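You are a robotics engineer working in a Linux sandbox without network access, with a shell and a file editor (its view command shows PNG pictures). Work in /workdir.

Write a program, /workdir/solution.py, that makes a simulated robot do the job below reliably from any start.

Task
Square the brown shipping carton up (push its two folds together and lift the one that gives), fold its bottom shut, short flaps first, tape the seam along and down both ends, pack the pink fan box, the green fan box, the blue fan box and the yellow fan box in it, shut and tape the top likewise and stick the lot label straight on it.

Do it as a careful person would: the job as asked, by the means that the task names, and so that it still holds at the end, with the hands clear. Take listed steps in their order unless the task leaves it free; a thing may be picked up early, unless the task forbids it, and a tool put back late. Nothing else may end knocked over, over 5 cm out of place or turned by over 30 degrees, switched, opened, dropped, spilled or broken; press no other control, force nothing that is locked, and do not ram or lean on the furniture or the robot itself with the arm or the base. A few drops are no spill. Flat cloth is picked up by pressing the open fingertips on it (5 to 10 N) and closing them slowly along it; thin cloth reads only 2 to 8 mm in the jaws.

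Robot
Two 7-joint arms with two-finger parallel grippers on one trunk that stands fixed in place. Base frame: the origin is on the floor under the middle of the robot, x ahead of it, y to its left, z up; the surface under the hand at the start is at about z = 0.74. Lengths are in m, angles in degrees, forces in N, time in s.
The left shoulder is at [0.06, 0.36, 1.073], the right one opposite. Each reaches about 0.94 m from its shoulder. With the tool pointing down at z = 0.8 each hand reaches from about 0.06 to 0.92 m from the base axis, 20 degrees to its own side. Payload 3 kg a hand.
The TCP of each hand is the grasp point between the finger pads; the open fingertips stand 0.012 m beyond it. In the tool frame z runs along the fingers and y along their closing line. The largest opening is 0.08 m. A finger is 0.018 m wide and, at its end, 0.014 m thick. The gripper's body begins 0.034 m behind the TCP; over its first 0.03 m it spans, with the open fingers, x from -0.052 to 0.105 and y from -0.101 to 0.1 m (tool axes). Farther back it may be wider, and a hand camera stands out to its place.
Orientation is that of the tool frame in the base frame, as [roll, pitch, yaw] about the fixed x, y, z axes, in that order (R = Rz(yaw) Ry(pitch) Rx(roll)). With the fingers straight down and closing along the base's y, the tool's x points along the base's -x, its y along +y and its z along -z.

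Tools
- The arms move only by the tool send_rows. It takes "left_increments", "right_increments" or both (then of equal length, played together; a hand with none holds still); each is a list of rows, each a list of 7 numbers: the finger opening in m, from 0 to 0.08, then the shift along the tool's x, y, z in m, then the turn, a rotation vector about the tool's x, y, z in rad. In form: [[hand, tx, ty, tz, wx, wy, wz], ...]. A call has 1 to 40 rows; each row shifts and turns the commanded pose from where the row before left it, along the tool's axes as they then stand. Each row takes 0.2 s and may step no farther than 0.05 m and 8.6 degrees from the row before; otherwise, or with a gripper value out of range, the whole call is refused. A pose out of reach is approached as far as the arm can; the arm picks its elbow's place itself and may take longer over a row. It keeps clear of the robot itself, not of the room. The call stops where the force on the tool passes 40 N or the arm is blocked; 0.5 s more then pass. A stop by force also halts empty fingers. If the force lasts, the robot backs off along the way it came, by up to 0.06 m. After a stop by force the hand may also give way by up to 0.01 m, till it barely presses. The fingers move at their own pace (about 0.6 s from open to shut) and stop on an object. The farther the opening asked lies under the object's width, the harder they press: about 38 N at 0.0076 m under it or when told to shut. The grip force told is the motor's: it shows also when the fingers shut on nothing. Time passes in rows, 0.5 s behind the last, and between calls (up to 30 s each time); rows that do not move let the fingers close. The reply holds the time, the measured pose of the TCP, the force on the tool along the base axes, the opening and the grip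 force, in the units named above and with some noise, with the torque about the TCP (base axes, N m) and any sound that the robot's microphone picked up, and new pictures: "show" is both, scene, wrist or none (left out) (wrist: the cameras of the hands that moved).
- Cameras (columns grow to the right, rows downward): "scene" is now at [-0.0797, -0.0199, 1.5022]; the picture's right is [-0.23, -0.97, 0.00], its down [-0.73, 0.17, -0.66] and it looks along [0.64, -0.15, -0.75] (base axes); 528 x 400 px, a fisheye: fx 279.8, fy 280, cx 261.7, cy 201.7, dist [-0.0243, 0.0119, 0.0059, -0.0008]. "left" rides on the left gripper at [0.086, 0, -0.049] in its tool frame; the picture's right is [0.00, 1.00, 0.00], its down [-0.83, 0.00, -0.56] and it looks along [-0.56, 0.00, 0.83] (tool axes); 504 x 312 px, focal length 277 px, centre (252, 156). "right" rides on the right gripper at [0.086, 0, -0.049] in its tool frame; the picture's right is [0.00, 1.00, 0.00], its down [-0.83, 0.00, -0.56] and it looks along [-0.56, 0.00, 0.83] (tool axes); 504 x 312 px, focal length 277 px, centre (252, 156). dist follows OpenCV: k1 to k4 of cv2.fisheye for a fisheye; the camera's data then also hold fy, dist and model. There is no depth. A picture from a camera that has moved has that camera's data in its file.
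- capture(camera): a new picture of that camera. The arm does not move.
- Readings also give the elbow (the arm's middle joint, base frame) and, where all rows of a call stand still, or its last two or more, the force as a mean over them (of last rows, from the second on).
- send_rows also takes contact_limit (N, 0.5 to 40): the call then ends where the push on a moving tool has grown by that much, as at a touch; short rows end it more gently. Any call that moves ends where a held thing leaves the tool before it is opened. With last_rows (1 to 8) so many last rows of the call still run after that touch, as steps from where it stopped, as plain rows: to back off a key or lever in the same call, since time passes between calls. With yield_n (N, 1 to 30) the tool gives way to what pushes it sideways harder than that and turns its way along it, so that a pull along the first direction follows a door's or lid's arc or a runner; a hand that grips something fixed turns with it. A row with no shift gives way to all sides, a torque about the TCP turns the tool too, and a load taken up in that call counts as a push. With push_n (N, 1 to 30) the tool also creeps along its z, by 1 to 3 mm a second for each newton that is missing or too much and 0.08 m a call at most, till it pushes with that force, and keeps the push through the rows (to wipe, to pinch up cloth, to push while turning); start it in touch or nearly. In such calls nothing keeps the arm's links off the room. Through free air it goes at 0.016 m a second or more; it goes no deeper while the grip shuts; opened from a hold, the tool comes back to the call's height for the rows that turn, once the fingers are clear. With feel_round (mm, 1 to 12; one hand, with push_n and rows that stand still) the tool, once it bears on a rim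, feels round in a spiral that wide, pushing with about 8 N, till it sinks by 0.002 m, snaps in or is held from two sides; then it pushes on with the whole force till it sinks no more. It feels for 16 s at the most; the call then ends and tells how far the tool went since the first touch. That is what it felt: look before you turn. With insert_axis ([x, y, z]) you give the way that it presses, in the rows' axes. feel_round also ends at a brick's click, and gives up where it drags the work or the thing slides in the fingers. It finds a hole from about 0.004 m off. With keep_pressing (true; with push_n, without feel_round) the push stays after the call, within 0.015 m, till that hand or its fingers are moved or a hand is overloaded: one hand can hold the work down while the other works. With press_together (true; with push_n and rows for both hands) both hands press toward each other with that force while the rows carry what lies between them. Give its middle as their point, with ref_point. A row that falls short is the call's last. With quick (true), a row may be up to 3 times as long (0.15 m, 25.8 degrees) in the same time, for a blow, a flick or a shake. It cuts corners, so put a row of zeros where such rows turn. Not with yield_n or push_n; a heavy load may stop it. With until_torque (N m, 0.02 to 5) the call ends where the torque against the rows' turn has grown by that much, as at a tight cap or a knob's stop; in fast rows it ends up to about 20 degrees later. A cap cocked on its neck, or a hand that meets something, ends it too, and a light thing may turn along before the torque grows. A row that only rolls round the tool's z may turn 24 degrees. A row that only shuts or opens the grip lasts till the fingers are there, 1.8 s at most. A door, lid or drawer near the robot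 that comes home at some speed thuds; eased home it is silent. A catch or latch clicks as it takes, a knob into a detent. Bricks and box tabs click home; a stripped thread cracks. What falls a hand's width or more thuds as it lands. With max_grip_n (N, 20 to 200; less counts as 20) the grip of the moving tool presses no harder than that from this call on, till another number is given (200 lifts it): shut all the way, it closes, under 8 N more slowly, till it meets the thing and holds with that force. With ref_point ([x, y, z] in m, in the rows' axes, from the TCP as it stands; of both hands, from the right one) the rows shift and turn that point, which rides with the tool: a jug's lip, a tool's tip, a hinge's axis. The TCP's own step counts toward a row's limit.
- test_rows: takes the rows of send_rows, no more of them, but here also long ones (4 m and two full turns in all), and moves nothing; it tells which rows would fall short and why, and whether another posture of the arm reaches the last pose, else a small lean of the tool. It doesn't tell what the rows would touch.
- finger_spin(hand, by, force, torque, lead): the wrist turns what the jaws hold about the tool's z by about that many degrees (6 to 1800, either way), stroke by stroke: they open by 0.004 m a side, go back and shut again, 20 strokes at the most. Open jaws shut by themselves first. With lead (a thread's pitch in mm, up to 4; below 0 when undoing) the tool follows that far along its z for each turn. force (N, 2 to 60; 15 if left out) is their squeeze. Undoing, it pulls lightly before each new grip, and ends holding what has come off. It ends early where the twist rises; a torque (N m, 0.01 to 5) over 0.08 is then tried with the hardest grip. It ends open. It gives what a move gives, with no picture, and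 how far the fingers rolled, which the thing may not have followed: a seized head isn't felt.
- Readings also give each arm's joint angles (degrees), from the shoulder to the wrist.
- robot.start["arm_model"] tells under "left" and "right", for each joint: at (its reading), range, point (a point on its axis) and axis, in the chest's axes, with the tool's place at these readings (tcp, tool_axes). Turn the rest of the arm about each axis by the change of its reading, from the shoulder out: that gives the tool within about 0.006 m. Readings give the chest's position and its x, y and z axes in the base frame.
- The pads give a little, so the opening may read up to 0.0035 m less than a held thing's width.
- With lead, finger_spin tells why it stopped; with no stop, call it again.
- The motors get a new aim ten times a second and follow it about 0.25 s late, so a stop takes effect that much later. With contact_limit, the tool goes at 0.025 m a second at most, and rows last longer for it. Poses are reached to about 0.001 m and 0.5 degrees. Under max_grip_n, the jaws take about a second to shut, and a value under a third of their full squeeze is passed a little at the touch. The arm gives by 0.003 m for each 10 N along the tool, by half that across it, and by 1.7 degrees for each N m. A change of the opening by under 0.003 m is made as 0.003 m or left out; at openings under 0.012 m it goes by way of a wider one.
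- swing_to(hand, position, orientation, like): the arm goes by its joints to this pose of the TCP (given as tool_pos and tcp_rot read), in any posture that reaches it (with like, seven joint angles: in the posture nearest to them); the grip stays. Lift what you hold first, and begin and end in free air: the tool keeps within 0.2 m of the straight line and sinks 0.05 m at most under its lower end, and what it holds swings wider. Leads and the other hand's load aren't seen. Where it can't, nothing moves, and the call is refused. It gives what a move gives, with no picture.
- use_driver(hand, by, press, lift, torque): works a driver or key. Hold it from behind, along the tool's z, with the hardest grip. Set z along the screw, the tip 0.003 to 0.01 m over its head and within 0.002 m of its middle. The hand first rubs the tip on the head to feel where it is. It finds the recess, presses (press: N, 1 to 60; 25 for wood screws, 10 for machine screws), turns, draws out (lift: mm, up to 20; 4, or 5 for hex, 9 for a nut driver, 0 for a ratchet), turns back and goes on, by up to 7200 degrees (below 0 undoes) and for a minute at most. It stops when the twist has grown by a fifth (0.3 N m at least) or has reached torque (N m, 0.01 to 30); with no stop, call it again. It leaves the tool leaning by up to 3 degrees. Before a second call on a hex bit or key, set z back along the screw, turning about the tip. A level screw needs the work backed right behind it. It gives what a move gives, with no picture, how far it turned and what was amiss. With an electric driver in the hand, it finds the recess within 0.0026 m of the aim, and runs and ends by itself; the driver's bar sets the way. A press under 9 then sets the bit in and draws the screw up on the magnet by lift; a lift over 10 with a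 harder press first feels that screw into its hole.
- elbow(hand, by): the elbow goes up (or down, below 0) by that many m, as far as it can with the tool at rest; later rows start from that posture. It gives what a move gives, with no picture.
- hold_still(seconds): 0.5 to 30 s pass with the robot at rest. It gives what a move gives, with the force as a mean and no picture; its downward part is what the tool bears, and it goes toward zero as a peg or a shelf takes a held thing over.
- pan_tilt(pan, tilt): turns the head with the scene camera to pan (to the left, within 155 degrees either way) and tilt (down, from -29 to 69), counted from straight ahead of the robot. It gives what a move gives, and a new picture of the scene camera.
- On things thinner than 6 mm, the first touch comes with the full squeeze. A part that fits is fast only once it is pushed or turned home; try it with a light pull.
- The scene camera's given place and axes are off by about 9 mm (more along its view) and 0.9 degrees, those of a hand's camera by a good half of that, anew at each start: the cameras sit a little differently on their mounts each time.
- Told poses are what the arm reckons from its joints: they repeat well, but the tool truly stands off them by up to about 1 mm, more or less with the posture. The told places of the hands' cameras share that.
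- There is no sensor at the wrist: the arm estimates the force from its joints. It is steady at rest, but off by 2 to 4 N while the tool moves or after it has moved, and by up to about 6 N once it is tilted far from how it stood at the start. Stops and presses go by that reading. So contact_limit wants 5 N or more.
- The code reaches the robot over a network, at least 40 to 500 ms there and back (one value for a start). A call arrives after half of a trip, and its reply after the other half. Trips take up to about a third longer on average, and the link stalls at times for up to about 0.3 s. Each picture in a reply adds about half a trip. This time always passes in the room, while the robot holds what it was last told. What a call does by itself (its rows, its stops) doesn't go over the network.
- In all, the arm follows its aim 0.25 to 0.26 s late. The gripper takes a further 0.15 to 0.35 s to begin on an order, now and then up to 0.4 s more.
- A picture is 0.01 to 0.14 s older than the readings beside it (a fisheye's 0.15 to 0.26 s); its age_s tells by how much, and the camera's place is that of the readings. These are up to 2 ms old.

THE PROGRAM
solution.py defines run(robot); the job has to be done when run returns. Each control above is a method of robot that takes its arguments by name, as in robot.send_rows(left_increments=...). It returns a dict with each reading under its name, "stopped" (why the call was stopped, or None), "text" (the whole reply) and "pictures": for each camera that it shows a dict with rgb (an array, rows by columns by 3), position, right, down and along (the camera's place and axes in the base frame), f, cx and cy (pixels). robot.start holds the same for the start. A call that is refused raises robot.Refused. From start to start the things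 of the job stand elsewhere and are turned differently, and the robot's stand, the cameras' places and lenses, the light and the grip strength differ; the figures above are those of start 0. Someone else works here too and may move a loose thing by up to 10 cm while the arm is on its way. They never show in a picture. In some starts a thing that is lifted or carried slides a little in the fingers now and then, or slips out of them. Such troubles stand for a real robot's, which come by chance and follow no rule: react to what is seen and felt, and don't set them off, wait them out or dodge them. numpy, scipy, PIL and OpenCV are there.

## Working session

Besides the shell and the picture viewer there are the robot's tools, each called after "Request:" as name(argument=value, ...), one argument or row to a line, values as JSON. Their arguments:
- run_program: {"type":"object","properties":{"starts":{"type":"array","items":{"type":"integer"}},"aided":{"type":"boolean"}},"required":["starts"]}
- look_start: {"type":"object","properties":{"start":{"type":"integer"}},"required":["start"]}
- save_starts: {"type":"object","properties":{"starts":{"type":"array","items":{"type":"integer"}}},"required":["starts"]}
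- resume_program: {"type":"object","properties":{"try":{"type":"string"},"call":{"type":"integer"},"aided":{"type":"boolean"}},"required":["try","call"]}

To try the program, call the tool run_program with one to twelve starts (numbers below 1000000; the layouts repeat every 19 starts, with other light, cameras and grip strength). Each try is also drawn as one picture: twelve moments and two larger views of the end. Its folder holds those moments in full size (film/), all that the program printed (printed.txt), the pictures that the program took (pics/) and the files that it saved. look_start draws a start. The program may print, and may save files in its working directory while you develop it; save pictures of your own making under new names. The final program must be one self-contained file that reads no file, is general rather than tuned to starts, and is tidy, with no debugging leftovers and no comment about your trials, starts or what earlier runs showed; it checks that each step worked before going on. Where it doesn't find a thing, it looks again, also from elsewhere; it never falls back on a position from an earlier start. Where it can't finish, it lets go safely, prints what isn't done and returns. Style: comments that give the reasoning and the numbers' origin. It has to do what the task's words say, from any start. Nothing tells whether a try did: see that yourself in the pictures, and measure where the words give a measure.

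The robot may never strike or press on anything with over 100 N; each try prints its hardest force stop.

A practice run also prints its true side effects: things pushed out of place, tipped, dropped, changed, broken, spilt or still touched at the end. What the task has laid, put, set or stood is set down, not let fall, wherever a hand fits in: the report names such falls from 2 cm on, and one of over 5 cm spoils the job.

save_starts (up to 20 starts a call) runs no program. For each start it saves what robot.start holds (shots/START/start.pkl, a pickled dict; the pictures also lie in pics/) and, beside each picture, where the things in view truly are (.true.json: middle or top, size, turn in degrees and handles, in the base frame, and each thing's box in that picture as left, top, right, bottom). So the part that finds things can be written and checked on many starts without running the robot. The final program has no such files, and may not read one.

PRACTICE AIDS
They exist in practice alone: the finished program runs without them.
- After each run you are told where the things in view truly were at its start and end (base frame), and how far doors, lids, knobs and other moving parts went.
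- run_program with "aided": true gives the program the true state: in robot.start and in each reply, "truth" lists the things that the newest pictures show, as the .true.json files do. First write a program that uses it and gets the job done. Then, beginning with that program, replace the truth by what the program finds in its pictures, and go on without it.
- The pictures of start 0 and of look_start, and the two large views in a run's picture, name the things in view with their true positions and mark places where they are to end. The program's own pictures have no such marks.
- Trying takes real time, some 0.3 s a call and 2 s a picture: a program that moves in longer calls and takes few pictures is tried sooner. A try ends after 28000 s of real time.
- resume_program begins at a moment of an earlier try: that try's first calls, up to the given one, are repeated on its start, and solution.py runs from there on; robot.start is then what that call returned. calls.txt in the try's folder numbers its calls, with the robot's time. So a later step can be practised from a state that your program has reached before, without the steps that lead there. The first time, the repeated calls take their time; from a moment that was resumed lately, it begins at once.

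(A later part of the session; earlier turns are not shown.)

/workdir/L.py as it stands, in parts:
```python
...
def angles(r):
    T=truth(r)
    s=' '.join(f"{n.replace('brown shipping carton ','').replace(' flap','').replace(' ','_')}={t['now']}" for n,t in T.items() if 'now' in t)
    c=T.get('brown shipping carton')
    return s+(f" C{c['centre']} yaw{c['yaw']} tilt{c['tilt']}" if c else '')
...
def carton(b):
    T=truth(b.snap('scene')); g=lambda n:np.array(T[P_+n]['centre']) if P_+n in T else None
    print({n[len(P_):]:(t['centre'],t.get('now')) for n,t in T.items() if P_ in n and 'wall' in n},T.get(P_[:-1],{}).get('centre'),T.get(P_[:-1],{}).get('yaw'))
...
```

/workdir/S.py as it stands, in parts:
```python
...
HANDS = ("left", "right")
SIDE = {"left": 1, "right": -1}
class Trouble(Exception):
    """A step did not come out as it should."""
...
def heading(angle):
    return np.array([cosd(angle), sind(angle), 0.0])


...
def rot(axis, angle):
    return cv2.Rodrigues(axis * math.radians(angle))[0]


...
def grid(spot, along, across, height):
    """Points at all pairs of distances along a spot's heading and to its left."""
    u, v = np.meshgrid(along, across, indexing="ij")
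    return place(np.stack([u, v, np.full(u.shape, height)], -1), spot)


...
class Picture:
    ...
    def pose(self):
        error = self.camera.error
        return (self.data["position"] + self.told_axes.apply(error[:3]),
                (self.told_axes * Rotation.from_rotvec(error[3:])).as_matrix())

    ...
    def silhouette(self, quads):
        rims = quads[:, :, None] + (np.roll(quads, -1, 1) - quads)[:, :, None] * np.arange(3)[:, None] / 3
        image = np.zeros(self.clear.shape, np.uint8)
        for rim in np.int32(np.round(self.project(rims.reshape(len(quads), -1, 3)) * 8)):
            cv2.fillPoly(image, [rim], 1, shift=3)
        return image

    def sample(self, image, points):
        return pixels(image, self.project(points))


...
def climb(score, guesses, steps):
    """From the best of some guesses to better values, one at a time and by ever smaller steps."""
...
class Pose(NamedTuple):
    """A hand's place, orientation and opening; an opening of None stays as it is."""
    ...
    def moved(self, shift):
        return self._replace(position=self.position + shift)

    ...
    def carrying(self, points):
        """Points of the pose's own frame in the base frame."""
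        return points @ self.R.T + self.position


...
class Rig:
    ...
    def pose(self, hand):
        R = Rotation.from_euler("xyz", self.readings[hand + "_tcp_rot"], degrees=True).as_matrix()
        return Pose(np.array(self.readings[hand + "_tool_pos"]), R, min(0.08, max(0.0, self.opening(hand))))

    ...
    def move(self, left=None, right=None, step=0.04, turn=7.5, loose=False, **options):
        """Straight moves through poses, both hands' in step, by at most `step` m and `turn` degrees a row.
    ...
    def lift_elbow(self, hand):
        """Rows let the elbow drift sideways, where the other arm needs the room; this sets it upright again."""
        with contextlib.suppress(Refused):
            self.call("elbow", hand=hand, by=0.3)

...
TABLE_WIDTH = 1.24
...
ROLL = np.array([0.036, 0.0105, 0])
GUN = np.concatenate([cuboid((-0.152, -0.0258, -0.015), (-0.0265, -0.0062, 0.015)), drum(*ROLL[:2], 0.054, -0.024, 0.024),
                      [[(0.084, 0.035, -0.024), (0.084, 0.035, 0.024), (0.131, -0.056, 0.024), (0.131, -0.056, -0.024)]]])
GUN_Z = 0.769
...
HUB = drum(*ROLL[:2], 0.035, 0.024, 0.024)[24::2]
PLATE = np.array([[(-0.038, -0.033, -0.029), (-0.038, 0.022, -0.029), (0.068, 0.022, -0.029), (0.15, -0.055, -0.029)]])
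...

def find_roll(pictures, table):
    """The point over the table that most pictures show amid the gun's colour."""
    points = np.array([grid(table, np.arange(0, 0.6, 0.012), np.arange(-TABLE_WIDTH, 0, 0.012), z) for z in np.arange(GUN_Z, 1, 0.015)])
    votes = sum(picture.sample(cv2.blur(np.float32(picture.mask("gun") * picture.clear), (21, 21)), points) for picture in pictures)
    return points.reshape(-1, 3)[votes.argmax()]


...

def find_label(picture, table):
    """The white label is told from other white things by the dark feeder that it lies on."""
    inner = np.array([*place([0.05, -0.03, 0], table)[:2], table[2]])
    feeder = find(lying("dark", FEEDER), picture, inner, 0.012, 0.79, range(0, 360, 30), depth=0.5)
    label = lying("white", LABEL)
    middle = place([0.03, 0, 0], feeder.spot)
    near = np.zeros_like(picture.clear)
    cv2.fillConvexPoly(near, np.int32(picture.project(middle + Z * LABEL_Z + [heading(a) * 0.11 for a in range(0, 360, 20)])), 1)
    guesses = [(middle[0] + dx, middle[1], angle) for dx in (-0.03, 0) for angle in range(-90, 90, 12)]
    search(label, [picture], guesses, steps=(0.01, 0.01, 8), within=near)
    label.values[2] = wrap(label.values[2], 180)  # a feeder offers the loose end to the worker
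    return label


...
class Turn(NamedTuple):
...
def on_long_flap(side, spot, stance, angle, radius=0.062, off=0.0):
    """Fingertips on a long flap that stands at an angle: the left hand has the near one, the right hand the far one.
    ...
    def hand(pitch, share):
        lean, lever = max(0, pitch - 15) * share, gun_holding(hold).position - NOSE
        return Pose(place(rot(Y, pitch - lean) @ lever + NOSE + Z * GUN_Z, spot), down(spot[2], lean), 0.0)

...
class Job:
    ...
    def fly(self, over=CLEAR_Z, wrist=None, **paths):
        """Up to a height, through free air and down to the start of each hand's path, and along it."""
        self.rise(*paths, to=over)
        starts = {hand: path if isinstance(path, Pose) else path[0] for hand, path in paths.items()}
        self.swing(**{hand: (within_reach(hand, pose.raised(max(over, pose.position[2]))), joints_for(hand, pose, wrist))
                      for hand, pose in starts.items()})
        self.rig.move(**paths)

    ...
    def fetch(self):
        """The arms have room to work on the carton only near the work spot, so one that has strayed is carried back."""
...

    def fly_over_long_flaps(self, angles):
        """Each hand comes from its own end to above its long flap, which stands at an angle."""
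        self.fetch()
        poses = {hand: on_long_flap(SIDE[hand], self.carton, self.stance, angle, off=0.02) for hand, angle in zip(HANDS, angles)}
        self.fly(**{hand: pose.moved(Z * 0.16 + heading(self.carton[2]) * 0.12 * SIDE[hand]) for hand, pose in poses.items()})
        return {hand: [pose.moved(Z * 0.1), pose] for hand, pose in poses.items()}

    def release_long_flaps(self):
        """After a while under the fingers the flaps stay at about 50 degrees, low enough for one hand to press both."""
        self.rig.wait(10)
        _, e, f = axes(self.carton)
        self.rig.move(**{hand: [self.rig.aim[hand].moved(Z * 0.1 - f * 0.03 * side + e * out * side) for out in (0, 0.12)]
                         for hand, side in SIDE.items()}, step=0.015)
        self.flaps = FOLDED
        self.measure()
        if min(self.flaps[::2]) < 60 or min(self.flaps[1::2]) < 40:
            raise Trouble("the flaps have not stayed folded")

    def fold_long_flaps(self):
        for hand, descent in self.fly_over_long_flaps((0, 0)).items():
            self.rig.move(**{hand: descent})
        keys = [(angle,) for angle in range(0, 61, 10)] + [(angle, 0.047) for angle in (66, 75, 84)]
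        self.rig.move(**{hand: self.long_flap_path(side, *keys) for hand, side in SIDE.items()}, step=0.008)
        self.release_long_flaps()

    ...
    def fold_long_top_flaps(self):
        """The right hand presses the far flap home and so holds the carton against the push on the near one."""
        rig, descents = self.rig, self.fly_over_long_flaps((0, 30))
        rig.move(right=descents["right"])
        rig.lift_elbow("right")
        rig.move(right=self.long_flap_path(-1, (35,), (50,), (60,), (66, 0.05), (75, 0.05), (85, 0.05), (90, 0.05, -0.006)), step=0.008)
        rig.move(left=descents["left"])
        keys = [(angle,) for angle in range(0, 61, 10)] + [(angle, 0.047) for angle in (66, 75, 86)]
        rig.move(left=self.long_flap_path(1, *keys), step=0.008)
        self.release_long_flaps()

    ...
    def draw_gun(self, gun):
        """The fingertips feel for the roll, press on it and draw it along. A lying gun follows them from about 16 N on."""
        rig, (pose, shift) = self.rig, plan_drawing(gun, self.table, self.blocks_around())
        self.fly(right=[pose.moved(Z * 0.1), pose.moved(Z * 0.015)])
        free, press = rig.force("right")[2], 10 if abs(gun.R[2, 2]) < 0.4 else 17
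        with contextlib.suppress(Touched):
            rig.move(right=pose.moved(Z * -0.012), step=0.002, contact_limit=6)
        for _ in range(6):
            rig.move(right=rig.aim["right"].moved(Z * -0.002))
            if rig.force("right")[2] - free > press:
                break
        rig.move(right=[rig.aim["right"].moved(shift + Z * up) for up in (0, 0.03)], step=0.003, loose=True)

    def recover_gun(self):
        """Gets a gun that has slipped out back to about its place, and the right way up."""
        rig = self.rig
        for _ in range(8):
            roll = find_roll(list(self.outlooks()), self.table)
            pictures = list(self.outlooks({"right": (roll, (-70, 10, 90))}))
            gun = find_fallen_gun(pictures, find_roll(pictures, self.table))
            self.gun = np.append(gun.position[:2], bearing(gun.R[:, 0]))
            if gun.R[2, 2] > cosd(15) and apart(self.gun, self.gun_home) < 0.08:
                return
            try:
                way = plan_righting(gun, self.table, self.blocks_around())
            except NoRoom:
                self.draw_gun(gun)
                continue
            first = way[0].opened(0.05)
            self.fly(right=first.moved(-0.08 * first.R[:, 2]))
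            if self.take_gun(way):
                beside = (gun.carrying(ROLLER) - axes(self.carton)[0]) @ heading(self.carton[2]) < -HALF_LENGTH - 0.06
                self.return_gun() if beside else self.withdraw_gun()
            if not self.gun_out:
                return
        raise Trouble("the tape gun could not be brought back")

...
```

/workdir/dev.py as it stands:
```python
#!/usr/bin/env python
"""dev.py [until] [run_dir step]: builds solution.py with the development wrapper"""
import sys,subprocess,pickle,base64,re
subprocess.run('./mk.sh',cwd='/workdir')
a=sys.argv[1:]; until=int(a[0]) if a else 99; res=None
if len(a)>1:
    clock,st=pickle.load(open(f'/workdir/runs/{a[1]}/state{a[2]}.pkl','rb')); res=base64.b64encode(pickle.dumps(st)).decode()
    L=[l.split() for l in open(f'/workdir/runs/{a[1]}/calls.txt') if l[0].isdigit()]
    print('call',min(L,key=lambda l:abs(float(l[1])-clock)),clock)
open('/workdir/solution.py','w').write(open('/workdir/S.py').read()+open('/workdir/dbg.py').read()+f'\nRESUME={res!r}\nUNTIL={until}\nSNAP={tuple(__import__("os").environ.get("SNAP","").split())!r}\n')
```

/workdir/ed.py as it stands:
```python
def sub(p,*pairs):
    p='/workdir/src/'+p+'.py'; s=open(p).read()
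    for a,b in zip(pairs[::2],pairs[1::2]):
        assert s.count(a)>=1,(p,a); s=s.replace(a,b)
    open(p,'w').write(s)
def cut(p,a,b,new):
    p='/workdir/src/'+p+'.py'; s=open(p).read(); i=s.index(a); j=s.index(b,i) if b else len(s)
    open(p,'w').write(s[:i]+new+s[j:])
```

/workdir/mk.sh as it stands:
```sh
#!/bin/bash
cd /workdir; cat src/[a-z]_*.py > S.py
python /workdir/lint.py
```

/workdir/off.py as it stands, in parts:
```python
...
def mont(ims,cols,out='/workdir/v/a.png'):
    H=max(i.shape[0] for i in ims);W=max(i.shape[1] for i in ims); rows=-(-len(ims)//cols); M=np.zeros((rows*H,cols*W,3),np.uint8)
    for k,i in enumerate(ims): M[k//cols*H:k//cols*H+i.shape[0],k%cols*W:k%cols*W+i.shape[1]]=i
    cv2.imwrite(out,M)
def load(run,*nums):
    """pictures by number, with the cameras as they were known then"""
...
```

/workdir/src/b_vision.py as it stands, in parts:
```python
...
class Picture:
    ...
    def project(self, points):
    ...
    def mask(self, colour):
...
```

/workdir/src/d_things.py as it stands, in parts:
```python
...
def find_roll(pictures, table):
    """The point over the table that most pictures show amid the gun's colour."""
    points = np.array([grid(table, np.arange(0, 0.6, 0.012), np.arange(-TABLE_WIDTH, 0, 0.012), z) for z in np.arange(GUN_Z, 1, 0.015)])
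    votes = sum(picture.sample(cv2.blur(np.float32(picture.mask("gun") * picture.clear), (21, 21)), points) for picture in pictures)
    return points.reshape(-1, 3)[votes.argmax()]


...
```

```bash
cd /workdir && sed -n 116,128p runs/113_start55/log.txt | cut -c1-150; ls runs/113_start55/*.pkl | xargs -n1 basename | tr '\n' ' '; cat off.py | head -50; ls k7*.py; cat k74.py | head -40
```

```text
DRAW [ 0.654 -0.326  0.805] [-0.  0. -1.] [-0.04 -0.07  0.  ]
  1241.9 swing draw_gun>fly:1515 R [ 0.654 -0.325  1.099] F[ 0  1 -1] o0.080 J[  -1    7    4  105   -1   68 -116]   
  1247.8 send_ draw_gun>fly:1517 R [ 0.654 -0.325  0.821] F[ 2  0 -1] o0.000 J[   4   30    0  117    1   33 -117]   
  1250.2 send_ recover_gun>draw_gun:2015 R [ 0.655 -0.325  0.811] F[2 1 1] o0.000 J[   5   31   -2  117    2   32 -118]   STOP stopped in row 9 (right
  1251.0 send_ recover_gun>draw_gun:2017 R [ 0.656 -0.325  0.811] F[2 0 5] o0.000 J[   5   31   -2  117    2   32 -118]   
  1251.8 send_ recover_gun>draw_gun:2017 R [ 0.656 -0.325  0.811] F[4 0 5] o0.000 J[   5   31   -2  117    2   31 -118]   
  1252.5 send_ recover_gun>draw_gun:2017 R [ 0.657 -0.325  0.81 ] F[6 0 8] o0.000 J[   5   32   -2  117    2   31 -118]   
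  1253.3 send_ recover_gun>draw_gun:2017 R [ 0.657 -0.325  0.81 ] F[ 6  0 10] o0.000 J[   5   32   -2  117    2   31 -118]   
  1254.1 send_ recover_gun>draw_gun:2017 R [ 0.658 -0.325  0.81 ] F[ 6  0 13] o0.000 J[   5   32   -2  117    2   31 -118]   
  1254.8 send_ recover_gun>draw_gun:2017 R [ 0.658 -0.325  0.81 ] F[ 6  0 17] o0.000 J[   5   32   -2  116    2   31 -118]   
  1259.3 send_ recover_gun>draw_gun:2020 R [ 0.633 -0.366  0.81 ] F[2 0 2] o0.000 J[   0   28    0  123    3   28 -124]   STOP stopped in row 20 (righ
LETGO un_path>.Trouble: a move ended early (stopped in row 20 (right hand): the force on the tool passed its limit at 44 N (the readings are from afte
  1260.7 send_ attempt>let_go:1544 R [ 0.633 -0.366  0.85 ] F[ 1  2 -2] o0.000 J[  -1   23    0  123    2   32 -123]   
p000_scene.pkl p001_left.pkl p002_right.pkl p003_right.pkl p004_scene.pkl p005_right.pkl p006_scene.pkl p007_scene.pkl p008_left.pkl p009_right.pkl p010_scene.pkl p011_left.pkl p012_left.pkl p013_left.pkl p014_right.pkl p015_right.pkl p016_right.pkl p017_scene.pkl p018_right.pkl p019_right.pkl p020_right.pkl p021_scene.pkl p022_left.pkl p023_right.pkl p024_scene.pkl p025_left.pkl p026_left.pkl p027_left.pkl p028_right.pkl p029_right.pkl p030_right.pkl p031_scene.pkl p032_right.pkl p033_right.pkl p034_right.pkl p035_scene.pkl p036_left.pkl p037_right.pkl p038_scene.pkl p039_left.pkl p040_left.pkl p041_left.pkl p042_right.pkl p043_right.pkl p044_right.pkl p045_scene.pkl p046_right.pkl p047_right.pkl p048_right.pkl state13.pkl state14.pkl from S import *
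import pickle,glob,json
np.set_printoptions(precision=4, suppress=True, linewidth=200)
def start_pics(s):
    st=pickle.load(open(f'/workdir/shots/{s}/start.pkl','rb'))
    sp=np.concatenate([arm_spheres(h,st[h+'_joint angles']) for h in HANDS]+[hand_spheres(np.array(st[h+'_tool_pos']),down(0),0.08) for h in HANDS])
    return {n:Picture(Camera(n),d,sp) for n,d in st['pictures'].items()}
def run_pics(d,cams=None,sel='*'):
    cams=cams or {n:Camera(n) for n in('scene','left','right')}; out=[]
    for f in sorted(glob.glob(f'{d}/p{sel}_*.pkl')):
        k=pickle.load(open(f,'rb')); sp=np.concatenate([arm_spheres(h,k['joints'][h]) for h in HANDS]+[hand_spheres(*k['pose'][h]) for h in HANDS])
        p=Picture(cams[k['name']],k['data'],sp); p.k=k; p.tag=f.split('/')[-1][:-4]; t=k['truth'] or []
        p.truth={x['name']:x for x in (t['things'] if isinstance(t,dict) else t)}; out.append(p)
    return out,cams
def draw(p,things,sc=2,extra=(),crop=None,edges=True):
    im=cv2.resize(p.data['rgb'][:,:,::-1],None,fx=sc,fy=sc,interpolation=cv2.INTER_CUBIC)
    cl=cv2.resize(p.clear,None,fx=sc,fy=sc,interpolation=cv2.INTER_NEAREST); im[cl==0]=im[cl==0]*0.6
    T=lambda uv:np.int32(((uv+0.5)*sc-0.5)*8)
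    for t in things:
        for q in t.quads():
            r=(q[:,None]+(np.roll(q,-1,0)-q)[:,None]*np.arange(4)[:,None]/4).reshape(-1,3); cv2.polylines(im,[T(p.project(r))],True,(255,255,0),1,cv2.LINE_AA,3)
        if edges and t.colour!='dark':
            n,E=outline(t,p,0.006)
            if E:
                for uv in E[4]: cv2.circle(im,tuple(int(v) for v in T(uv)),8,(0,0,255),-1,cv2.LINE_AA,3)
    for P in extra: cv2.polylines(im,[T(p.project(P))],False,(0,255,0),1,cv2.LINE_AA,3)
    if crop: im=im[int(crop[1]*sc):int(crop[3]*sc),int(crop[0]*sc):int(crop[2]*sc)]
    cv2.putText(im,getattr(p,'tag',''),(3,14),0,0.5,(0,255,255),1)
    return im
def mont(ims,cols,out='/workdir/v/a.png'):
    H=max(i.shape[0] for i in ims);W=max(i.shape[1] for i in ims); rows=-(-len(ims)//cols); M=np.zeros((rows*H,cols*W,3),np.uint8)
    for k,i in enumerate(ims): M[k//cols*H:k//cols*H+i.shape[0],k%cols*W:k%cols*W+i.shape[1]]=i
    cv2.imwrite(out,M)
def load(run,*nums):
    """pictures by number, with the cameras as they were known then"""
    out=[]
    for n in nums:
        f=glob.glob(f'/workdir/runs/{run}/p{n:03d}_*.pkl')[0]; k=pickle.load(open(f,'rb'))
        c=Camera(k['name']); c.cast,c.error=k['cams'][k['name']]
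        sp=np.concatenate([arm_spheres(h,k['joints'][h]) for h in HANDS]+[hand_spheres(*k['pose'][h]) for h in HANDS])
        p=Picture(c,k['data'],sp); p.k=k; p.tag=f.split('/')[-1][:-4]; t=k['truth'] or []
        p.truth={x['name']:x for x in (t['things'] if isinstance(t,dict) else t)}; out.append(p)
    return out
k7.py
k70.py
k71.py
k72.py
k73.py
k74.py
k75.py
k76.py
k77.py
from k64 import *
W=works()
def show(spot,dx,dy,psi,D,lean,z):
    nose=np.array([spot[0]+dx,spot[1]+dy,psi]); r=pivoting(shifted(nose,-NOSE[0],-NOSE[1]),NOMINAL_HOLD,85).moved(Z*0.05)
    tgt=axes(shifted(nose,-0.055),z)[0]
    return gaze(tgt,psi-90,D,lean),r
for key in ((0.16,-0.27,30,0.34,25,0.92),(0.16,-0.27,40,0.36,25,0.92),(0.16,-0.27,20,0.36,25,0.92),(0.16,-0.30,35,0.36,25,0.92),(0.16,-0.30,35,0.38,29,0.92),(0.18,-0.29,35,0.38,25,0.92)):
    r=[]
    for s,w in W.items():
        tb,c,g,l,lf,B=layout(s); L,R=show(w,*key); SL,eL=filled(('left',L)); SR,eR=filled(('right',R)); gs=gunpts(R)
        cb=[carton_block(w,BOTTOM_UP,1.0)]
        r.append((eL*8,eR*8,gp(SL,SR),gap(SL,cb),gap(gs,cb),gap(gs,leaflet_blocks(lf)+feeder_blocks(l)),gap(SL,leaflet_blocks(lf)),math.degrees(math.acos(-R.R[2,2]))))
    r=np.array(r); print(key,'min',r.min(0).round(3),'max lean',r[:,-1].max())
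for nearer in (0,-0.05,-0.1,-0.15,-0.2):
  for key in ((-0.27,0.06,-75),(-0.27,0.04,-65)):
    print(nearer,key,[round(filled(('right',rolling(w,BOTTOM_UP,NOMINAL_HOLD,*key).moved(-nearer*axes(w)[2])))[1]*8) for w in W.values()])
```

```bash
cd /workdir && cat > k78.py <<'E'
from off import *
import time
st=pickle.load(open('runs/113_start55/state14.pkl','rb'))[1][1]; table=st['table']
ims=[]
for nums in ((17,18,19,20),(45,46,47,48)):
    P=load('113_start55',*nums); T={}
    for p in P: T.update(p.truth)
    print(T['red tape gun']); r=find_roll(P,table); print(r)
    for p in P:
        im=cv2.resize(p.data['rgb'][:,:,::-1],(504,312)) if p.k['name']=='scene' else p.data['rgb'][:,:,::-1].copy()
        if p.k['name']!='scene':
            m=p.mask('gun')*p.clear>0; im[m]=(im[m]*0.5+np.array([0,127,0])).astype(np.uint8)
            cv2.circle(im,tuple(np.int32(p.project(r[None]))[0].tolist()),4,(255,0,0),-1); ims.append(im)
mont(ims,3)
E
python3 k78.py; grep -n "^GUN\|^ROLL\|^HUB\|^PLATE" -A3 src/d_things.py | head -24; grep -n "def climb" -A22 src/b_vision.py
```

```text
{'name': 'red tape gun', 'centre': [0.619, -0.334, 0.767], 'size': [0.307, 0.125, 0.058], 'yaw': 25.0, 'tilt': 174, 'foot_top_z': [0.725, 0.81], 'handles': [[0.527, -0.359, 0.761]]}
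[ 0.668 -0.368  0.784]
{'name': 'red tape gun', 'centre': [0.59, -0.377, 0.767], 'size': [0.307, 0.125, 0.058], 'yaw': 24.0, 'tilt': 176, 'foot_top_z': [0.727, 0.808], 'handles': [[0.498, -0.398, 0.761]]}
[ 0.512 -0.392  0.769]
27:ROLL = np.array([0.036, 0.0105, 0])
28:GUN = np.concatenate([cuboid((-0.152, -0.0258, -0.015), (-0.0265, -0.0062, 0.015)), drum(*ROLL[:2], 0.054, -0.024, 0.024),
29-                      [[(0.084, 0.035, -0.024), (0.084, 0.035, 0.024), (0.131, -0.056, 0.024), (0.131, -0.056, -0.024)]]])
30:GUN_Z = 0.769
31-# Handle and hub are red. The steel side plate, which the gun lies on, hides most of the roll from below.
32:HUB = drum(*ROLL[:2], 0.035, 0.024, 0.024)[24::2]
33:PLATE = np.array([[(-0.038, -0.033, -0.029), (-0.038, 0.022, -0.029), (0.068, 0.022, -0.029), (0.15, -0.055, -0.029)]])
34-
35-
36-def lying(colour, quads, spot=(0, 0, 0)):
200:def climb(score, guesses, steps):
201-    """From the best of some guesses to better values, one at a time and by ever smaller steps."""
202-    best = max(guesses, key=score)
203-    moves = np.array([step * move for step, move in zip(steps, np.eye(len(best))) if step])
204-    for size in (1, 0.5, 0.25):
205-        for _ in range(12):
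206-            better = max([best, *(best + moves * size), *(best - moves * size)], key=score)
207-            if better is best:
208-                break
209-            best = better
210-    return best
211-
212-
213-def search(thing, pictures, guesses, steps=(0.02, 0.02, 10), mask=None, within=1):
214-    """Gives a thing the values whose silhouettes cover most of its colour. A guess may leave out the last values."""
215-    gains = [np.where(picture.mask(thing.colour) if mask is None else mask, 1, -0.6).astype(np.float32) * (picture.clear * within)
216-             for picture in pictures]
217-
218-    def score(values):
219-        quads = thing.shape(values)
220-        return sum(cv2.sumElems(cv2.copyTo(gain, picture.silhouette(quads)))[0] for picture, gain in zip(pictures, gains))
221-
222-    thing.values[:] = climb(score, [np.concatenate([guess, thing.values[len(guess):]]) for guess in guesses], steps)
```

View /workdir/v/a.png

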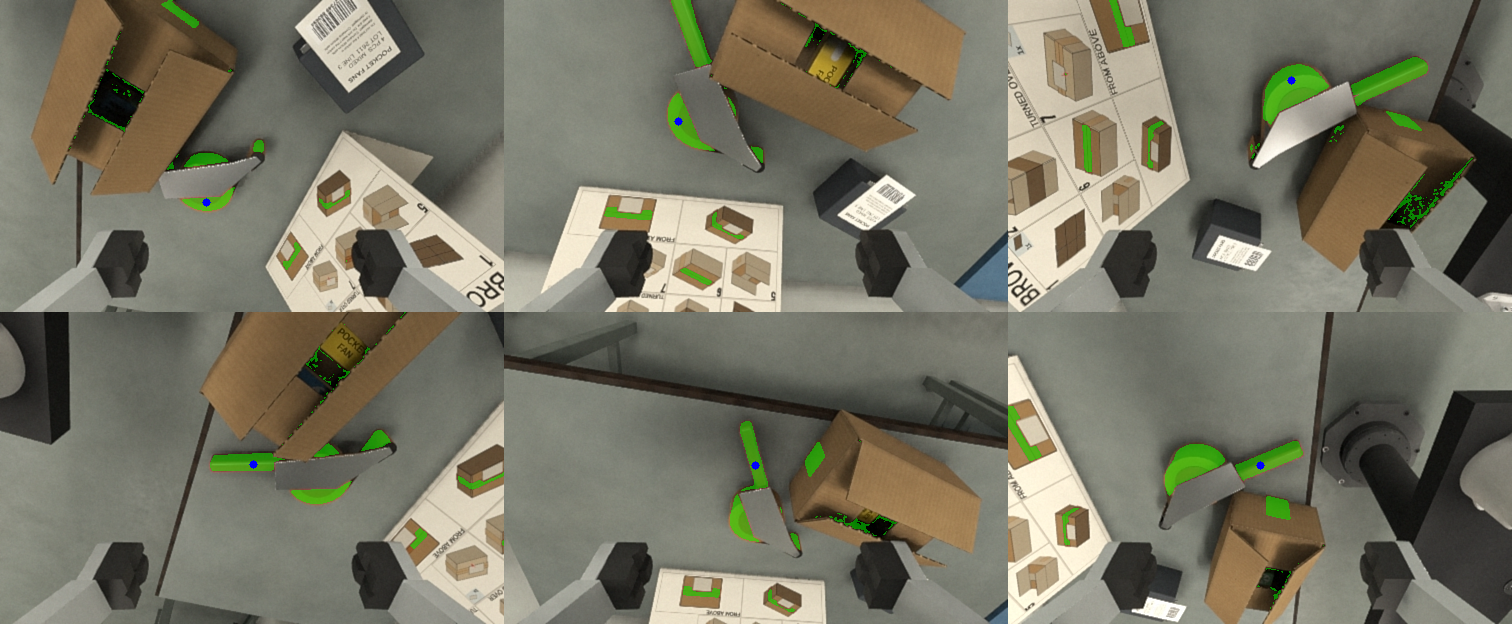

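```bash
cd /workdir && sed -n 1,75p src/b_vision.py; ls -d runs/11[01]_* ; grep -h "FALLEN" runs/11[01]_*/log.txt | cut -c1-200
```

```text
# ---------------------------------------------------------------- pictures
# Hue, its tolerance and the least saturation of each colour, after the grey table has been made neutral.

COLOURS = {"card": (28, 10, 0.25), "gun": (15, 23, 0.62), "red": (2, 12, 0.62), "pink": (-18, 12, 0.2),
           "green": (139, 25, 0.18), "blue": (-152, 20, 0.22), "yellow": (49, 9, 0.33)}


def brightness_and_chroma(rgb):
    r, g, b = np.moveaxis(rgb, -1, 0)
    return (r + g + b) / 3, (r - (g + b) / 2) + 0.866j * (g - b)


class Camera:
    """What is learned about a camera: its colour cast and how it really sits on its mount."""

    def __init__(self, name):
        self.cast = None
        self.error = np.zeros(6)  # shift (m) and rotation vector (rad), in the camera's own axes
        self.spread = np.repeat([0.009, 0.016] if name == "scene" else [0.005, 0.009], 3)


class Picture:
    def __init__(self, camera, data, spheres=()):
        self.camera, self.data = camera, data
        self.told_axes = Rotation.from_matrix(np.column_stack([data["right"], data["down"], data["along"]]))
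        rgb = cv2.GaussianBlur(data["rgb"].astype(np.float32), (0, 0), 0.7)
        bright, chroma = brightness_and_chroma(rgb)
        grey = (abs(chroma) < 0.2 * bright) & (bright > 40) & (bright < 230)
        if camera.cast is None:
            camera.cast = np.median(rgb[grey] / bright[grey][:, None], 0)
        self.bright, self.chroma = brightness_and_chroma(rgb / camera.cast)
        self.clear = np.ones(bright.shape, np.uint8)
        self.hide(spheres)
        # Light and dark are judged against the table within the arms' reach.
        ahead = grid((0, 0, 0), np.arange(0.5, 0.76, 0.01), np.arange(-0.6, 0.26, 0.01), TABLE)
        levels = self.sample(bright, ahead)[self.sample(grey * self.clear, ahead) > 0.99]
        self.grey_level = float(np.median(levels if len(levels) > 100 else bright))

    def pose(self):
        error = self.camera.error
        return (self.data["position"] + self.told_axes.apply(error[:3]),
                (self.told_axes * Rotation.from_rotvec(error[3:])).as_matrix())

    def project(self, points):
        position, R = self.pose()
        x, y, z = np.moveaxis((points - position) @ R, -1, 0)
        d = self.data
        if d.get("model") == "fisheye":
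            radius = np.maximum(np.hypot(x, y), 1e-9)
            angle = np.arctan2(radius, z)
            scale = angle * np.polyval([*d["dist"][::-1], 1], angle ** 2) / radius
        else:
            scale = 1 / np.maximum(z, 0.005)
        return np.stack([d["cx"] + d["f"] * x * scale, d["cy"] + d.get("fy", d["f"]) * y * scale], -1)

    def hide(self, spheres):
        """Marks what the robot's spheres cover, with a seam of a quarter of their radius."""
        position, R = self.pose()
        circle = np.array([heading(a) for a in range(0, 360, 30)])
        for *centre, radius in spheres:
            sight = centre - position
            if np.linalg.norm(sight) > 2 * radius and unit(sight) @ R[:, 2] > 0.3:
                rim = centre + (1.25 * radius + 0.003) * circle @ frame(unit(sight), Z + 0.3 * X).T
                cv2.fillConvexPoly(self.clear, np.int32(self.project(rim)), 0)

    def mask(self, colour):
        if colour in COLOURS:
            hue, tolerance, saturation = COLOURS[colour]
            turned = self.chroma * np.exp(-1j * math.radians(hue))
            return (abs(np.angle(turned, deg=True)) < tolerance) & (turned.real > saturation * self.bright + 2)
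        low, high = {"dark": (0, 0.55), "table": (0.6, 1.4), "white": (1.5, 99)}[colour]
        level = self.bright / self.grey_level
        return (level > low) & (level < high) & (abs(self.chroma) < 0.2 * self.bright + 12 * (colour == "dark"))
runs/110_start25
runs/111_start25
FALLEN ['p018_scene'] [ 0.611 -0.397  0.796] handle [ 0.53  -0.354  0.779] z [0.46 0.89 0.04] | true [0.61, -0.395, 0.789] [[0.529, -0.349, 0.772]] -30.0 90
FALLEN ['p029_scene'] [ 0.566 -0.469  0.77 ] handle [ 0.498 -0.405  0.772] z [ 0.01 -0.02  1.  ] | true [0.567, -0.468, 0.769] [[0.5, -0.402, 0.769]] -55.0 0
FALLEN ['p046_scene'] [ 0.566 -0.469  0.769] handle [ 0.498 -0.405  0.771] z [-0.02 -0.04  1.  ] | true [0.567, -0.468, 0.769] [[0.5, -0.402, 0.769]] -55.0 0
FALLEN ['p063_scene'] [ 0.579 -0.49   0.77 ] handle [ 0.513 -0.425  0.772] z [ 0.01 -0.02  1.  ] | true [0.581, -0.491, 0.769] [[0.515, -0.423, 0.769]] -56.0 0
FALLEN ['p074_scene'] [ 0.6   -0.567  0.769] handle [ 0.536 -0.5    0.769] z [0. 0. 1.] | true [0.602, -0.567, 0.769] [[0.537, -0.497, 0.769]] -58.0 0
FALLEN ['p085_scene'] [ 0.61  -0.571  0.769] handle [ 0.553 -0.497  0.77 ] z [0.04 0.02 1.  ] | true [0.612, -0.57, 0.769] [[0.553, -0.496, 0.769]] -62.0 0
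FALLEN ['p102_scene'] [ 0.611 -0.57   0.77 ] handle [ 0.554 -0.496  0.772] z [ 0.01 -0.02  1.  ] | true [0.612, -0.57, 0.769] [[0.555, -0.494, 0.769]] -64.0 0
FALLEN ['p018_scene'] [ 0.609 -0.416  0.794] handle [ 0.522 -0.388  0.777] z [0.31 0.95 0.  ] | true [0.608, -0.415, 0.789] [[0.519, -0.388, 0.772]] -17.0 90
FALLEN ['p029_scene'] [ 0.595 -0.503  0.769] handle [ 0.506 -0.477  0.769] z [0. 0. 1.] | true [0.595, -0.502, 0.769] [[0.504, -0.475, 0.769]] -27.0 0
FALLEN ['p052_scene'] [ 0.708 -0.416  0.792] handle [ 0.634 -0.363  0.775] z [0.57 0.82 0.04] | true [0.707, -0.417, 0.789] [[0.632, -0.361, 0.772]] -36.0 90
FALLEN ['p063_scene'] [ 0.667 -0.456  0.769] handle [ 0.605 -0.387  0.768] z [-0.01  0.01  1.  ] | true [0.669, -0.457, 0.769] [[0.605, -0.386, 0.769]] -58.0 0
FALLEN ['p074_scene'] [ 0.635 -0.522  0.769] handle [ 0.574 -0.451  0.769] z [0. 0. 1.] | true [0.637, -0.523, 0.769] [[0.576, -0.45, 0.769]] -61.0 0
FALLEN ['p098_scene'] [ 0.636 -0.348  0.767] handle [ 0.554 -0.304  0.761] z [ 0.01 -0.1  -1.  ] | true [0.639, -0.349, 0.767] [[0.553, -0.308, 0.761]] -15.0 176
FALLEN ['p109_scene'] [ 0.638 -0.348  0.769] handle [ 0.555 -0.308  0.773] z [-0.02  0.05 -1.  ] | true [0.639, -0.35, 0.769] [[0.553, -0.31, 0.769]] -15.0 180
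FALLEN ['p120_scene'] [ 0.635 -0.347  0.769] handle [ 0.552 -0.305  0.768] z [-0.01 -0.04 -1.  ] | true [0.638, -0.348, 0.767] [[0.553, -0.306, 0.761]] -16.0 176
FALLEN ['p131_scene'] [ 0.636 -0.347  0.768] handle [ 0.554 -0.302  0.765] z [-0.02 -0.09 -1.  ] | true [0.638, -0.347, 0.767] [[0.554, -0.304, 0.761]] -17.0 176
FALLEN ['p142_scene'] [ 0.64  -0.348  0.769] handle [ 0.558 -0.304  0.765] z [ 0.04 -0.01 -1.  ] | true [0.639, -0.349, 0.769] [[0.554, -0.307, 0.769]] -16.0 180
FALLEN ['p153_scene'] [ 0.634 -0.348  0.77 ] handle [ 0.552 -0.304  0.772] z [-0.09 -0.11 -0.99] | true [0.638, -0.347, 0.767] [[0.554, -0.303, 0.761]] -17.0 176
FALLEN ['p164_scene'] [ 0.636 -0.349  0.769] handle [ 0.556 -0.303  0.769] z [-0.05 -0.07 -1.  ] | true [0.639, -0.349, 0.769] [[0.555, -0.305, 0.769]] -17.0 180
FALLEN ['p175_scene'] [ 0.636 -0.349  0.767] handle [ 0.556 -0.303  0.769] z [-0.06 -0.07 -1.  ] | true [0.639, -0.349, 0.769] [[0.555, -0.305, 0.769]] -17.0 180
FALLEN ['p192_scene'] [ 0.636 -0.348  0.767] handle [ 0.554 -0.304  0.761] z [ 0.01 -0.1  -1.  ] | true [0.637, -0.348, 0.767] [[0.552, -0.306, 0.761]] -16.0 176
FALLEN ['p203_scene'] [ 0.636 -0.348  0.767] handle [ 0.554 -0.304  0.771] z [-0.09 -0.06 -0.99] | true [0.639, -0.349, 0.769] [[0.554, -0.305, 0.769]] -17.0 180
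FALLEN ['p214_scene'] [ 0.636 -0.347  0.767] handle [ 0.554 -0.302  0.762] z [ 0.03 -0.05 -1.  ] | true [0.637, -0.348, 0.767] [[0.552, -0.305, 0.761]] -16.0 176
FALLEN ['p225_scene'] [ 0.638 -0.348  0.767] handle [ 0.556 -0.304  0.772] z [-0.08 -0.02 -1.  ] | true [0.638, -0.349, 0.769] [[0.554, -0.305, 0.769]] -17.0 180
FALLEN ['p236_scene'] [ 0.638 -0.348  0.768] handle [ 0.556 -0.304  0.77 ] z [-0.04 -0.03 -1.  ] | true [0.638, -0.349, 0.769] [[0.554, -0.306, 0.769]] -16.0 180
FALLEN ['p247_scene'] [ 0.638 -0.348  0.769] handle [ 0.556 -0.304  0.769] z [-0. -0. -1.] | true [0.638, -0.349, 0.769] [[0.553, -0.306, 0.769]] -16.0 180
FALLEN ['p258_scene'] [ 0.637 -0.349  0.769] handle [ 0.554 -0.307  0.774] z [-0.05  0.02 -1.  ] | true [0.638, -0.349, 0.769] [[0.553, -0.306, 0.769]] -16.0 180
FALLEN ['p269_scene'] [ 0.638 -0.347  0.766] handle [ 0.556 -0.302  0.765] z [-0.   -0.04 -1.  ] | true [0.637, -0.347, 0.767] [[0.553, -0.303, 0.761]] -17.0 176
FALLEN ['p286_scene'] [ 0.635 -0.348  0.768] handle [ 0.554 -0.301  0.763] z [ 0.01 -0.1  -1.  ] | true [0.637, -0.347, 0.767] [[0.553, -0.303, 0.761]] -17.0 176
FALLEN ['p297_scene'] [ 0.636 -0.348  0.767] handle [ 0.556 -0.301  0.761] z [ 0.01 -0.1  -1.  ] | true [0.637, -0.347, 0.767] [[0.553, -0.303, 0.761]] -17.0 176
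FALLEN ['p308_scene'] [ 0.635 -0.348  0.767] handle [ 0.554 -0.301  0.761] z [ 0.01 -0.1  -1.  ] | true [0.636, -0.347, 0.767] [[0.552, -0.304, 0.761]] -17.0 176
FALLEN ['p319_scene'] [ 0.635 -0.348  0.767] handle [ 0.554 -0.301  0.761] z [ 0.01 -0.1  -1.  ] | true [0.636, -0.347, 0.767] [[0.552, -0.304, 0.761]] -17.0 176
FALLEN ['p330_scene'] [ 0.635 -0.346  0.765] handle [ 0.554 -0.299  0.759] z [ 0.01 -0.1  -1.  ] | true [0.636, -0.347, 0.767] [[0.552, -0.303, 0.761]] -17.0 176
FALLEN ['p341_scene'] [ 0.635 -0.346  0.765] handle [ 0.554 -0.299  0.759] z [ 0.01 -0.1  -1.  ] | true [0.636, -0.347, 0.767] [[0.552, -0.303, 0.761]] -17.0 176
FALLEN ['p352_scene'] [ 0.636 -0.347  0.765] handle [ 0.554 -0.302  0.76 ] z [ 0.03 -0.05 -1.  ] | true [0.636, -0.347, 0.767] [[0.551, -0.304, 0.761]] -17.0 176
FALLEN ['p363_scene'] [ 0.634 -0.349  0.771] handle [ 0.554 -0.303  0.772] z [-0.04 -0.03 -1.  ] | true [0.637, -0.348, 0.769] [[0.553, -0.304, 0.769]] -17.0 180
FALLEN ['p380_scene'] [ 0.636 -0.347  0.765] handle [ 0.554 -0.302  0.76 ] z [ 0.03 -0.05 -1.  ] | true [0.635, -0.347, 0.767] [[0.551, -0.304, 0.761]] -17.0 176
FALLEN ['p391_scene'] [ 0.634 -0.347  0.766] handle [ 0.552 -0.302  0.763] z [-0.02 -0.09 -1.  ] | true [0.635, -0.347, 0.767] [[0.55, -0.304, 0.761]] -16.0 176
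FALLEN ['p402_scene'] [ 0.632 -0.347  0.768] handle [ 0.55  -0.302  0.765] z [-0.02 -0.09 -1.  ] | true [0.635, -0.347, 0.767] [[0.55, -0.305, 0.761]] -16.0 176
FALLEN ['p413_scene'] [ 0.632 -0.347  0.768] handle [ 0.55  -0.302  0.765] z [-0.02 -0.09 -1.  ] | true [0.635, -0.347, 0.767] [[0.55, -0.304, 0.761]] -16.0 176
FALLEN ['p424_scene'] [ 0.633 -0.345  0.767] handle [ 0.551 -0.303  0.763] z [ 0.04 -0.01 -1.  ] | true [0.635, -0.347, 0.767] [[0.55, -0.304, 0.761]] -16.0 176
FALLEN ['p435_scene'] [ 0.632 -0.347  0.768] handle [ 0.55  -0.302  0.765] z [-0.02 -0.09 -1.  ] | true [0.635, -0.346, 0.767] [[0.55, -0.303, 0.761]] -17.0 176
FALLEN ['p446_scene'] [ 0.632 -0.347  0.768] handle [ 0.55  -0.302  0.765] z [-0.02 -0.09 -1.  ] | true [0.634, -0.346, 0.767] [[0.55, -0.303, 0.761]] -17.0 176
FALLEN ['p457_scene'] [ 0.634 -0.347  0.768] handle [ 0.552 -0.302  0.771] z [-0.03  0.01 -1.  ] | true [0.636, -0.347, 0.769] [[0.551, -0.303, 0.769]] -17.0 180
```

```bash
cd /workdir && python3 - <<'E'
from ed import *
cut('d_things','def find_roll(pictures, table):','def find_label(picture','''def find_gun_part(pictures, table):
    """The point over the table that most pictures show amid the gun's colour."""
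    points = np.array([grid(table, np.arange(0, 0.6, 0.012), np.arange(-TABLE_WIDTH, 0, 0.012), z) for z in np.arange(GUN_Z, 1, 0.015)])
    votes = sum(picture.sample(cv2.blur(np.float32(picture.mask("gun") * picture.clear), (21, 21)), points) for picture in pictures)
    return points.reshape(-1, 3)[votes.argmax()]


def find_fallen_gun(pictures, part):
    """The gun's frame, whichever way up it has landed, from a point on the roll or the handle."""
    def turned(angles):
        return rot(Z, angles[0]) @ rot(Y, angles[1]) @ rot(X, angles[2])

    def gun_frame(values):
        return Pose(values[:3] - turned(values[3:]) @ ROLL, turned(values[3:]))

    def gains(picture):
        coloured, red = picture.mask("gun"), picture.mask("red")
        miss = np.where(picture.mask("card"), -0.1, -0.6)  # the carton may hide a part
        layers = np.where(coloured, 1 - 0.8 * red, miss), np.where(coloured, 0.2 + 0.8 * red, miss), -0.6 * coloured
        return [np.float32(layer * picture.clear) for layer in layers]

    def score(values):
        """The gun's parts are painted over each other as they are seen."""
        gun, total = gun_frame(values), 0
        for picture, (orange, red, steel) in views:
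            from_below = (picture.data["position"] - gun.position) @ gun.R[:, 2] < 0
            red_parts = np.concatenate([GUN[:6], HUB * [1, 1, -1 if from_below else 1]])
            seen = np.zeros_like(red)
            for gain, quads in [(orange, GUN[6:]), (red, red_parts), (steel, PLATE)][:2 + from_below]:
                cv2.copyTo(gain, picture.silhouette(gun.carrying(quads)), seen)
            total += seen.sum()
        return total

    def guesses(attitude):
        anchors = itertools.product(range(0, 360, 15), ((0, 0, 0), (0, 0.035, 0), (-0.1, -0.026, 0), (-0.15, -0.026, 0)))
        return [np.append(part - turned((turn, *attitude)) @ anchor, (turn, *attitude)) for turn, anchor in anchors]

    views = [(picture, gains(picture)) for picture in pictures]
    steps, attitudes = (0.015, 0.015, 0.015, 12, 15, 20), itertools.product((-10, 45), (0, 90, 180, 270))
    best = climb(score, [climb(score, guesses(attitude), steps) for attitude in attitudes], np.divide(steps, 2))
    if DEBUG: print('score', round(score(best)), [int(np.sum(p.mask("gun") * p.clear)) for p in pictures])
    if score(best) < 3500:  # rightly placed, it scores 1500 to 4000 in each picture of a hand's camera
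        raise Trouble("the tape gun was not found")
    return gun_frame(best)


''')
sub('g_job','find_roll','find_gun_part','roll = find_gun_part','part = find_gun_part','{"right": (roll, (-70','{"right": (part, (-70')
E
./mk.sh; cat > k79.py <<'E'
from off import *
import time,S
S.DEBUG=True
for run,n0 in (('113_start55',17),('113_start55',31),('113_start55',45),('110_start25',18),('110_start25',29),('111_start25',52),('111_start25',98)):
    st=pickle.load(open(sorted(glob.glob(f'runs/{run}/state*.pkl'))[0],'rb'))[1][1]; table=st['table']
    P=load(run,*range(n0,n0+4)); T={}
    for p in P: T.update(p.truth)
    t=time.process_time(); r=find_gun_part(P,table); G=T['red tape gun']
    try: g=find_fallen_gun(P,r); print(run,n0,g.position-G['centre'],g.carrying(np.array([-0.0915,-0.0172,0]))-G['handles'][0],g.R[:,2].round(2),G['tilt'],round(time.process_time()-t,1))
    except Trouble: print(run,n0,'nf',r,G['centre'])
    try: find_fallen_gun(P,r+[0.1,0.25,0])
    except Trouble: pass
E
python3 k79.py
```

```text
UNDEFINED DEBUG in find_fallen_gun
score 6391 [906, 2005, 3330, 5767]
113_start55 17 [-0.0008 -0.0006 -0.    ] [0.0014 0.0006 0.0012] [ 0.06 -0.02 -1.  ] 174 4.0
score 193 [906, 2005, 3330, 5767]
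score 5395 [896, 1980, 3234, 4883]
113_start55 31 [-0.002   0.0024 -0.0033] [-0.0005  0.0039 -0.0013] [ 0.04  0.02 -1.  ] 176 3.3
score -1044 [896, 1980, 3234, 4883]
score 6302 [1033, 2897, 2652, 4095]
113_start55 45 [-0.0018  0.0011 -0.0003] [-0.0001  0.0007 -0.0012] [ 0.07  0.03 -1.  ] 176 3.2
score -301 [1033, 2897, 2652, 4095]Traceback (most recent call last):
  File "/workdir/k79.py", line 5, in <module>
    st=pickle.load(open(sorted(glob.glob(f'runs/{run}/state*.pkl'))[0],'rb'))[1][1]; table=st['table']
                        ~~~~~~~~~~~~~~~~~~~~~~~~~~~~~~~~~~~~~~~~~~~^^^
IndexError: list index out of range
```

```bash
cd /workdir && sed -i "s#glob.glob(f'runs/{run}/state\*.pkl')#glob.glob(f'runs/{run.replace(\"110\",\"106\").replace(\"111\",\"106\")}/state5.pkl')+glob.glob(f'runs/{run}/state*.pkl')#; s#for run,n0 in (.*('110_start25',18)#for run,n0 in (('110_start25',18)#" k79.py && python3 k79.py; sed -i '/if DEBUG: print/d' src/d_things.py
```

```text
score 8471 [1254, 4520, 5298, 4905]
110_start25 18 [ 0.0012 -0.0017  0.0067] [ 0.0014 -0.0047  0.0066] [0.46 0.89 0.04] 90 3.2
score 1036 [1254, 4520, 5298, 4905]
score 14032 [1440, 5284, 6483, 4313]
110_start25 29 [-0.0011 -0.0008  0.0008] [-0.0018 -0.0029  0.0028] [ 0.01 -0.02  1.  ] 0 3.5
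score -303 [1440, 5284, 6483, 4313]
score 8704 [1097, 3936, 5565, 4680]
111_start25 52 [ 0.0045 -0.0028  0.0036] [ 0.0094 -0.002  -0.0025] [ 0.63  0.78 -0.  ] 90 4.2
score -310 [1097, 3936, 5565, 4680]
score 5217 [808, 4028, 4123, 4229]
111_start25 98 [-0.0009  0.0028 -0.001 ] [0.0013 0.002  0.0018] [ 0.05  0.03 -1.  ] 176 3.6
score 337 [808, 4028, 4123, 4229]
```

```bash
cd /workdir && python3 - <<'E'
from ed import *
sub('d_things','if score(best) < 3500:  # rightly placed, it scores 1500 to 4000 in each picture of a hand\'s camera','if score(best) < 3000:  # in three close pictures it scores 5000 to 14000 if rightly placed, else about 1000')
cut('g_job','    def fly_over_long_flaps','    def release_long_flaps','''    def reach_long_flaps(self, angles):
        """Each hand comes from its own end. The right one goes on to its flap, and the left one's way there is given.

        The right arm swings that last piece too: rows would turn its wrist's bulge towards the left hand.
        """
        self.fetch()
        poses = {hand: on_long_flap(SIDE[hand], self.carton, self.stance, angle, off=0.02) for hand, angle in zip(HANDS, angles)}
        self.fly(**{hand: pose.moved(Z * 0.16 + heading(self.carton[2]) * 0.12 * SIDE[hand]) for hand, pose in poses.items()})
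        self.fly(right=poses["right"], over=poses["right"].position[2] + 0.16)
        return [poses["left"].moved(Z * 0.1), poses["left"]]

''')
sub('g_job','''        for hand, descent in self.fly_over_long_flaps((0, 0)).items():
            self.rig.move(**{hand: descent})
''','''        self.rig.move(left=self.reach_long_flaps((0, 0)))
''','''        rig, descents = self.rig, self.fly_over_long_flaps((0, 30))
        rig.move(right=descents["right"])
        rig.lift_elbow("right")
''','''        rig, descent = self.rig, self.reach_long_flaps((0, 30))
''','rig.move(left=descents["left"])','rig.move(left=descent)',
'''10 if abs(gun.R[2, 2]) < 0.4 else 17''','''10 if abs(gun.R[2, 2]) < 0.4 else 16''',
'''        rig.move(right=[rig.aim["right"].moved(shift + Z * up) for up in (0, 0.03)], step=0.003, loose=True)
''','''        with contextlib.suppress(Trouble):  # a gun that tips under the fingers jams them, but has moved by then
            rig.move(right=rig.aim["right"].moved(shift), step=0.003, loose=True)
        rig.move(right=rig.aim["right"].moved(Z * 0.03), step=0.005, loose=True)
''')
E
./mk.sh; ./dev.py 6 109_start41 4
```

```text
call ['131', '314.3', 's', 'send_rows'] 314.3
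```

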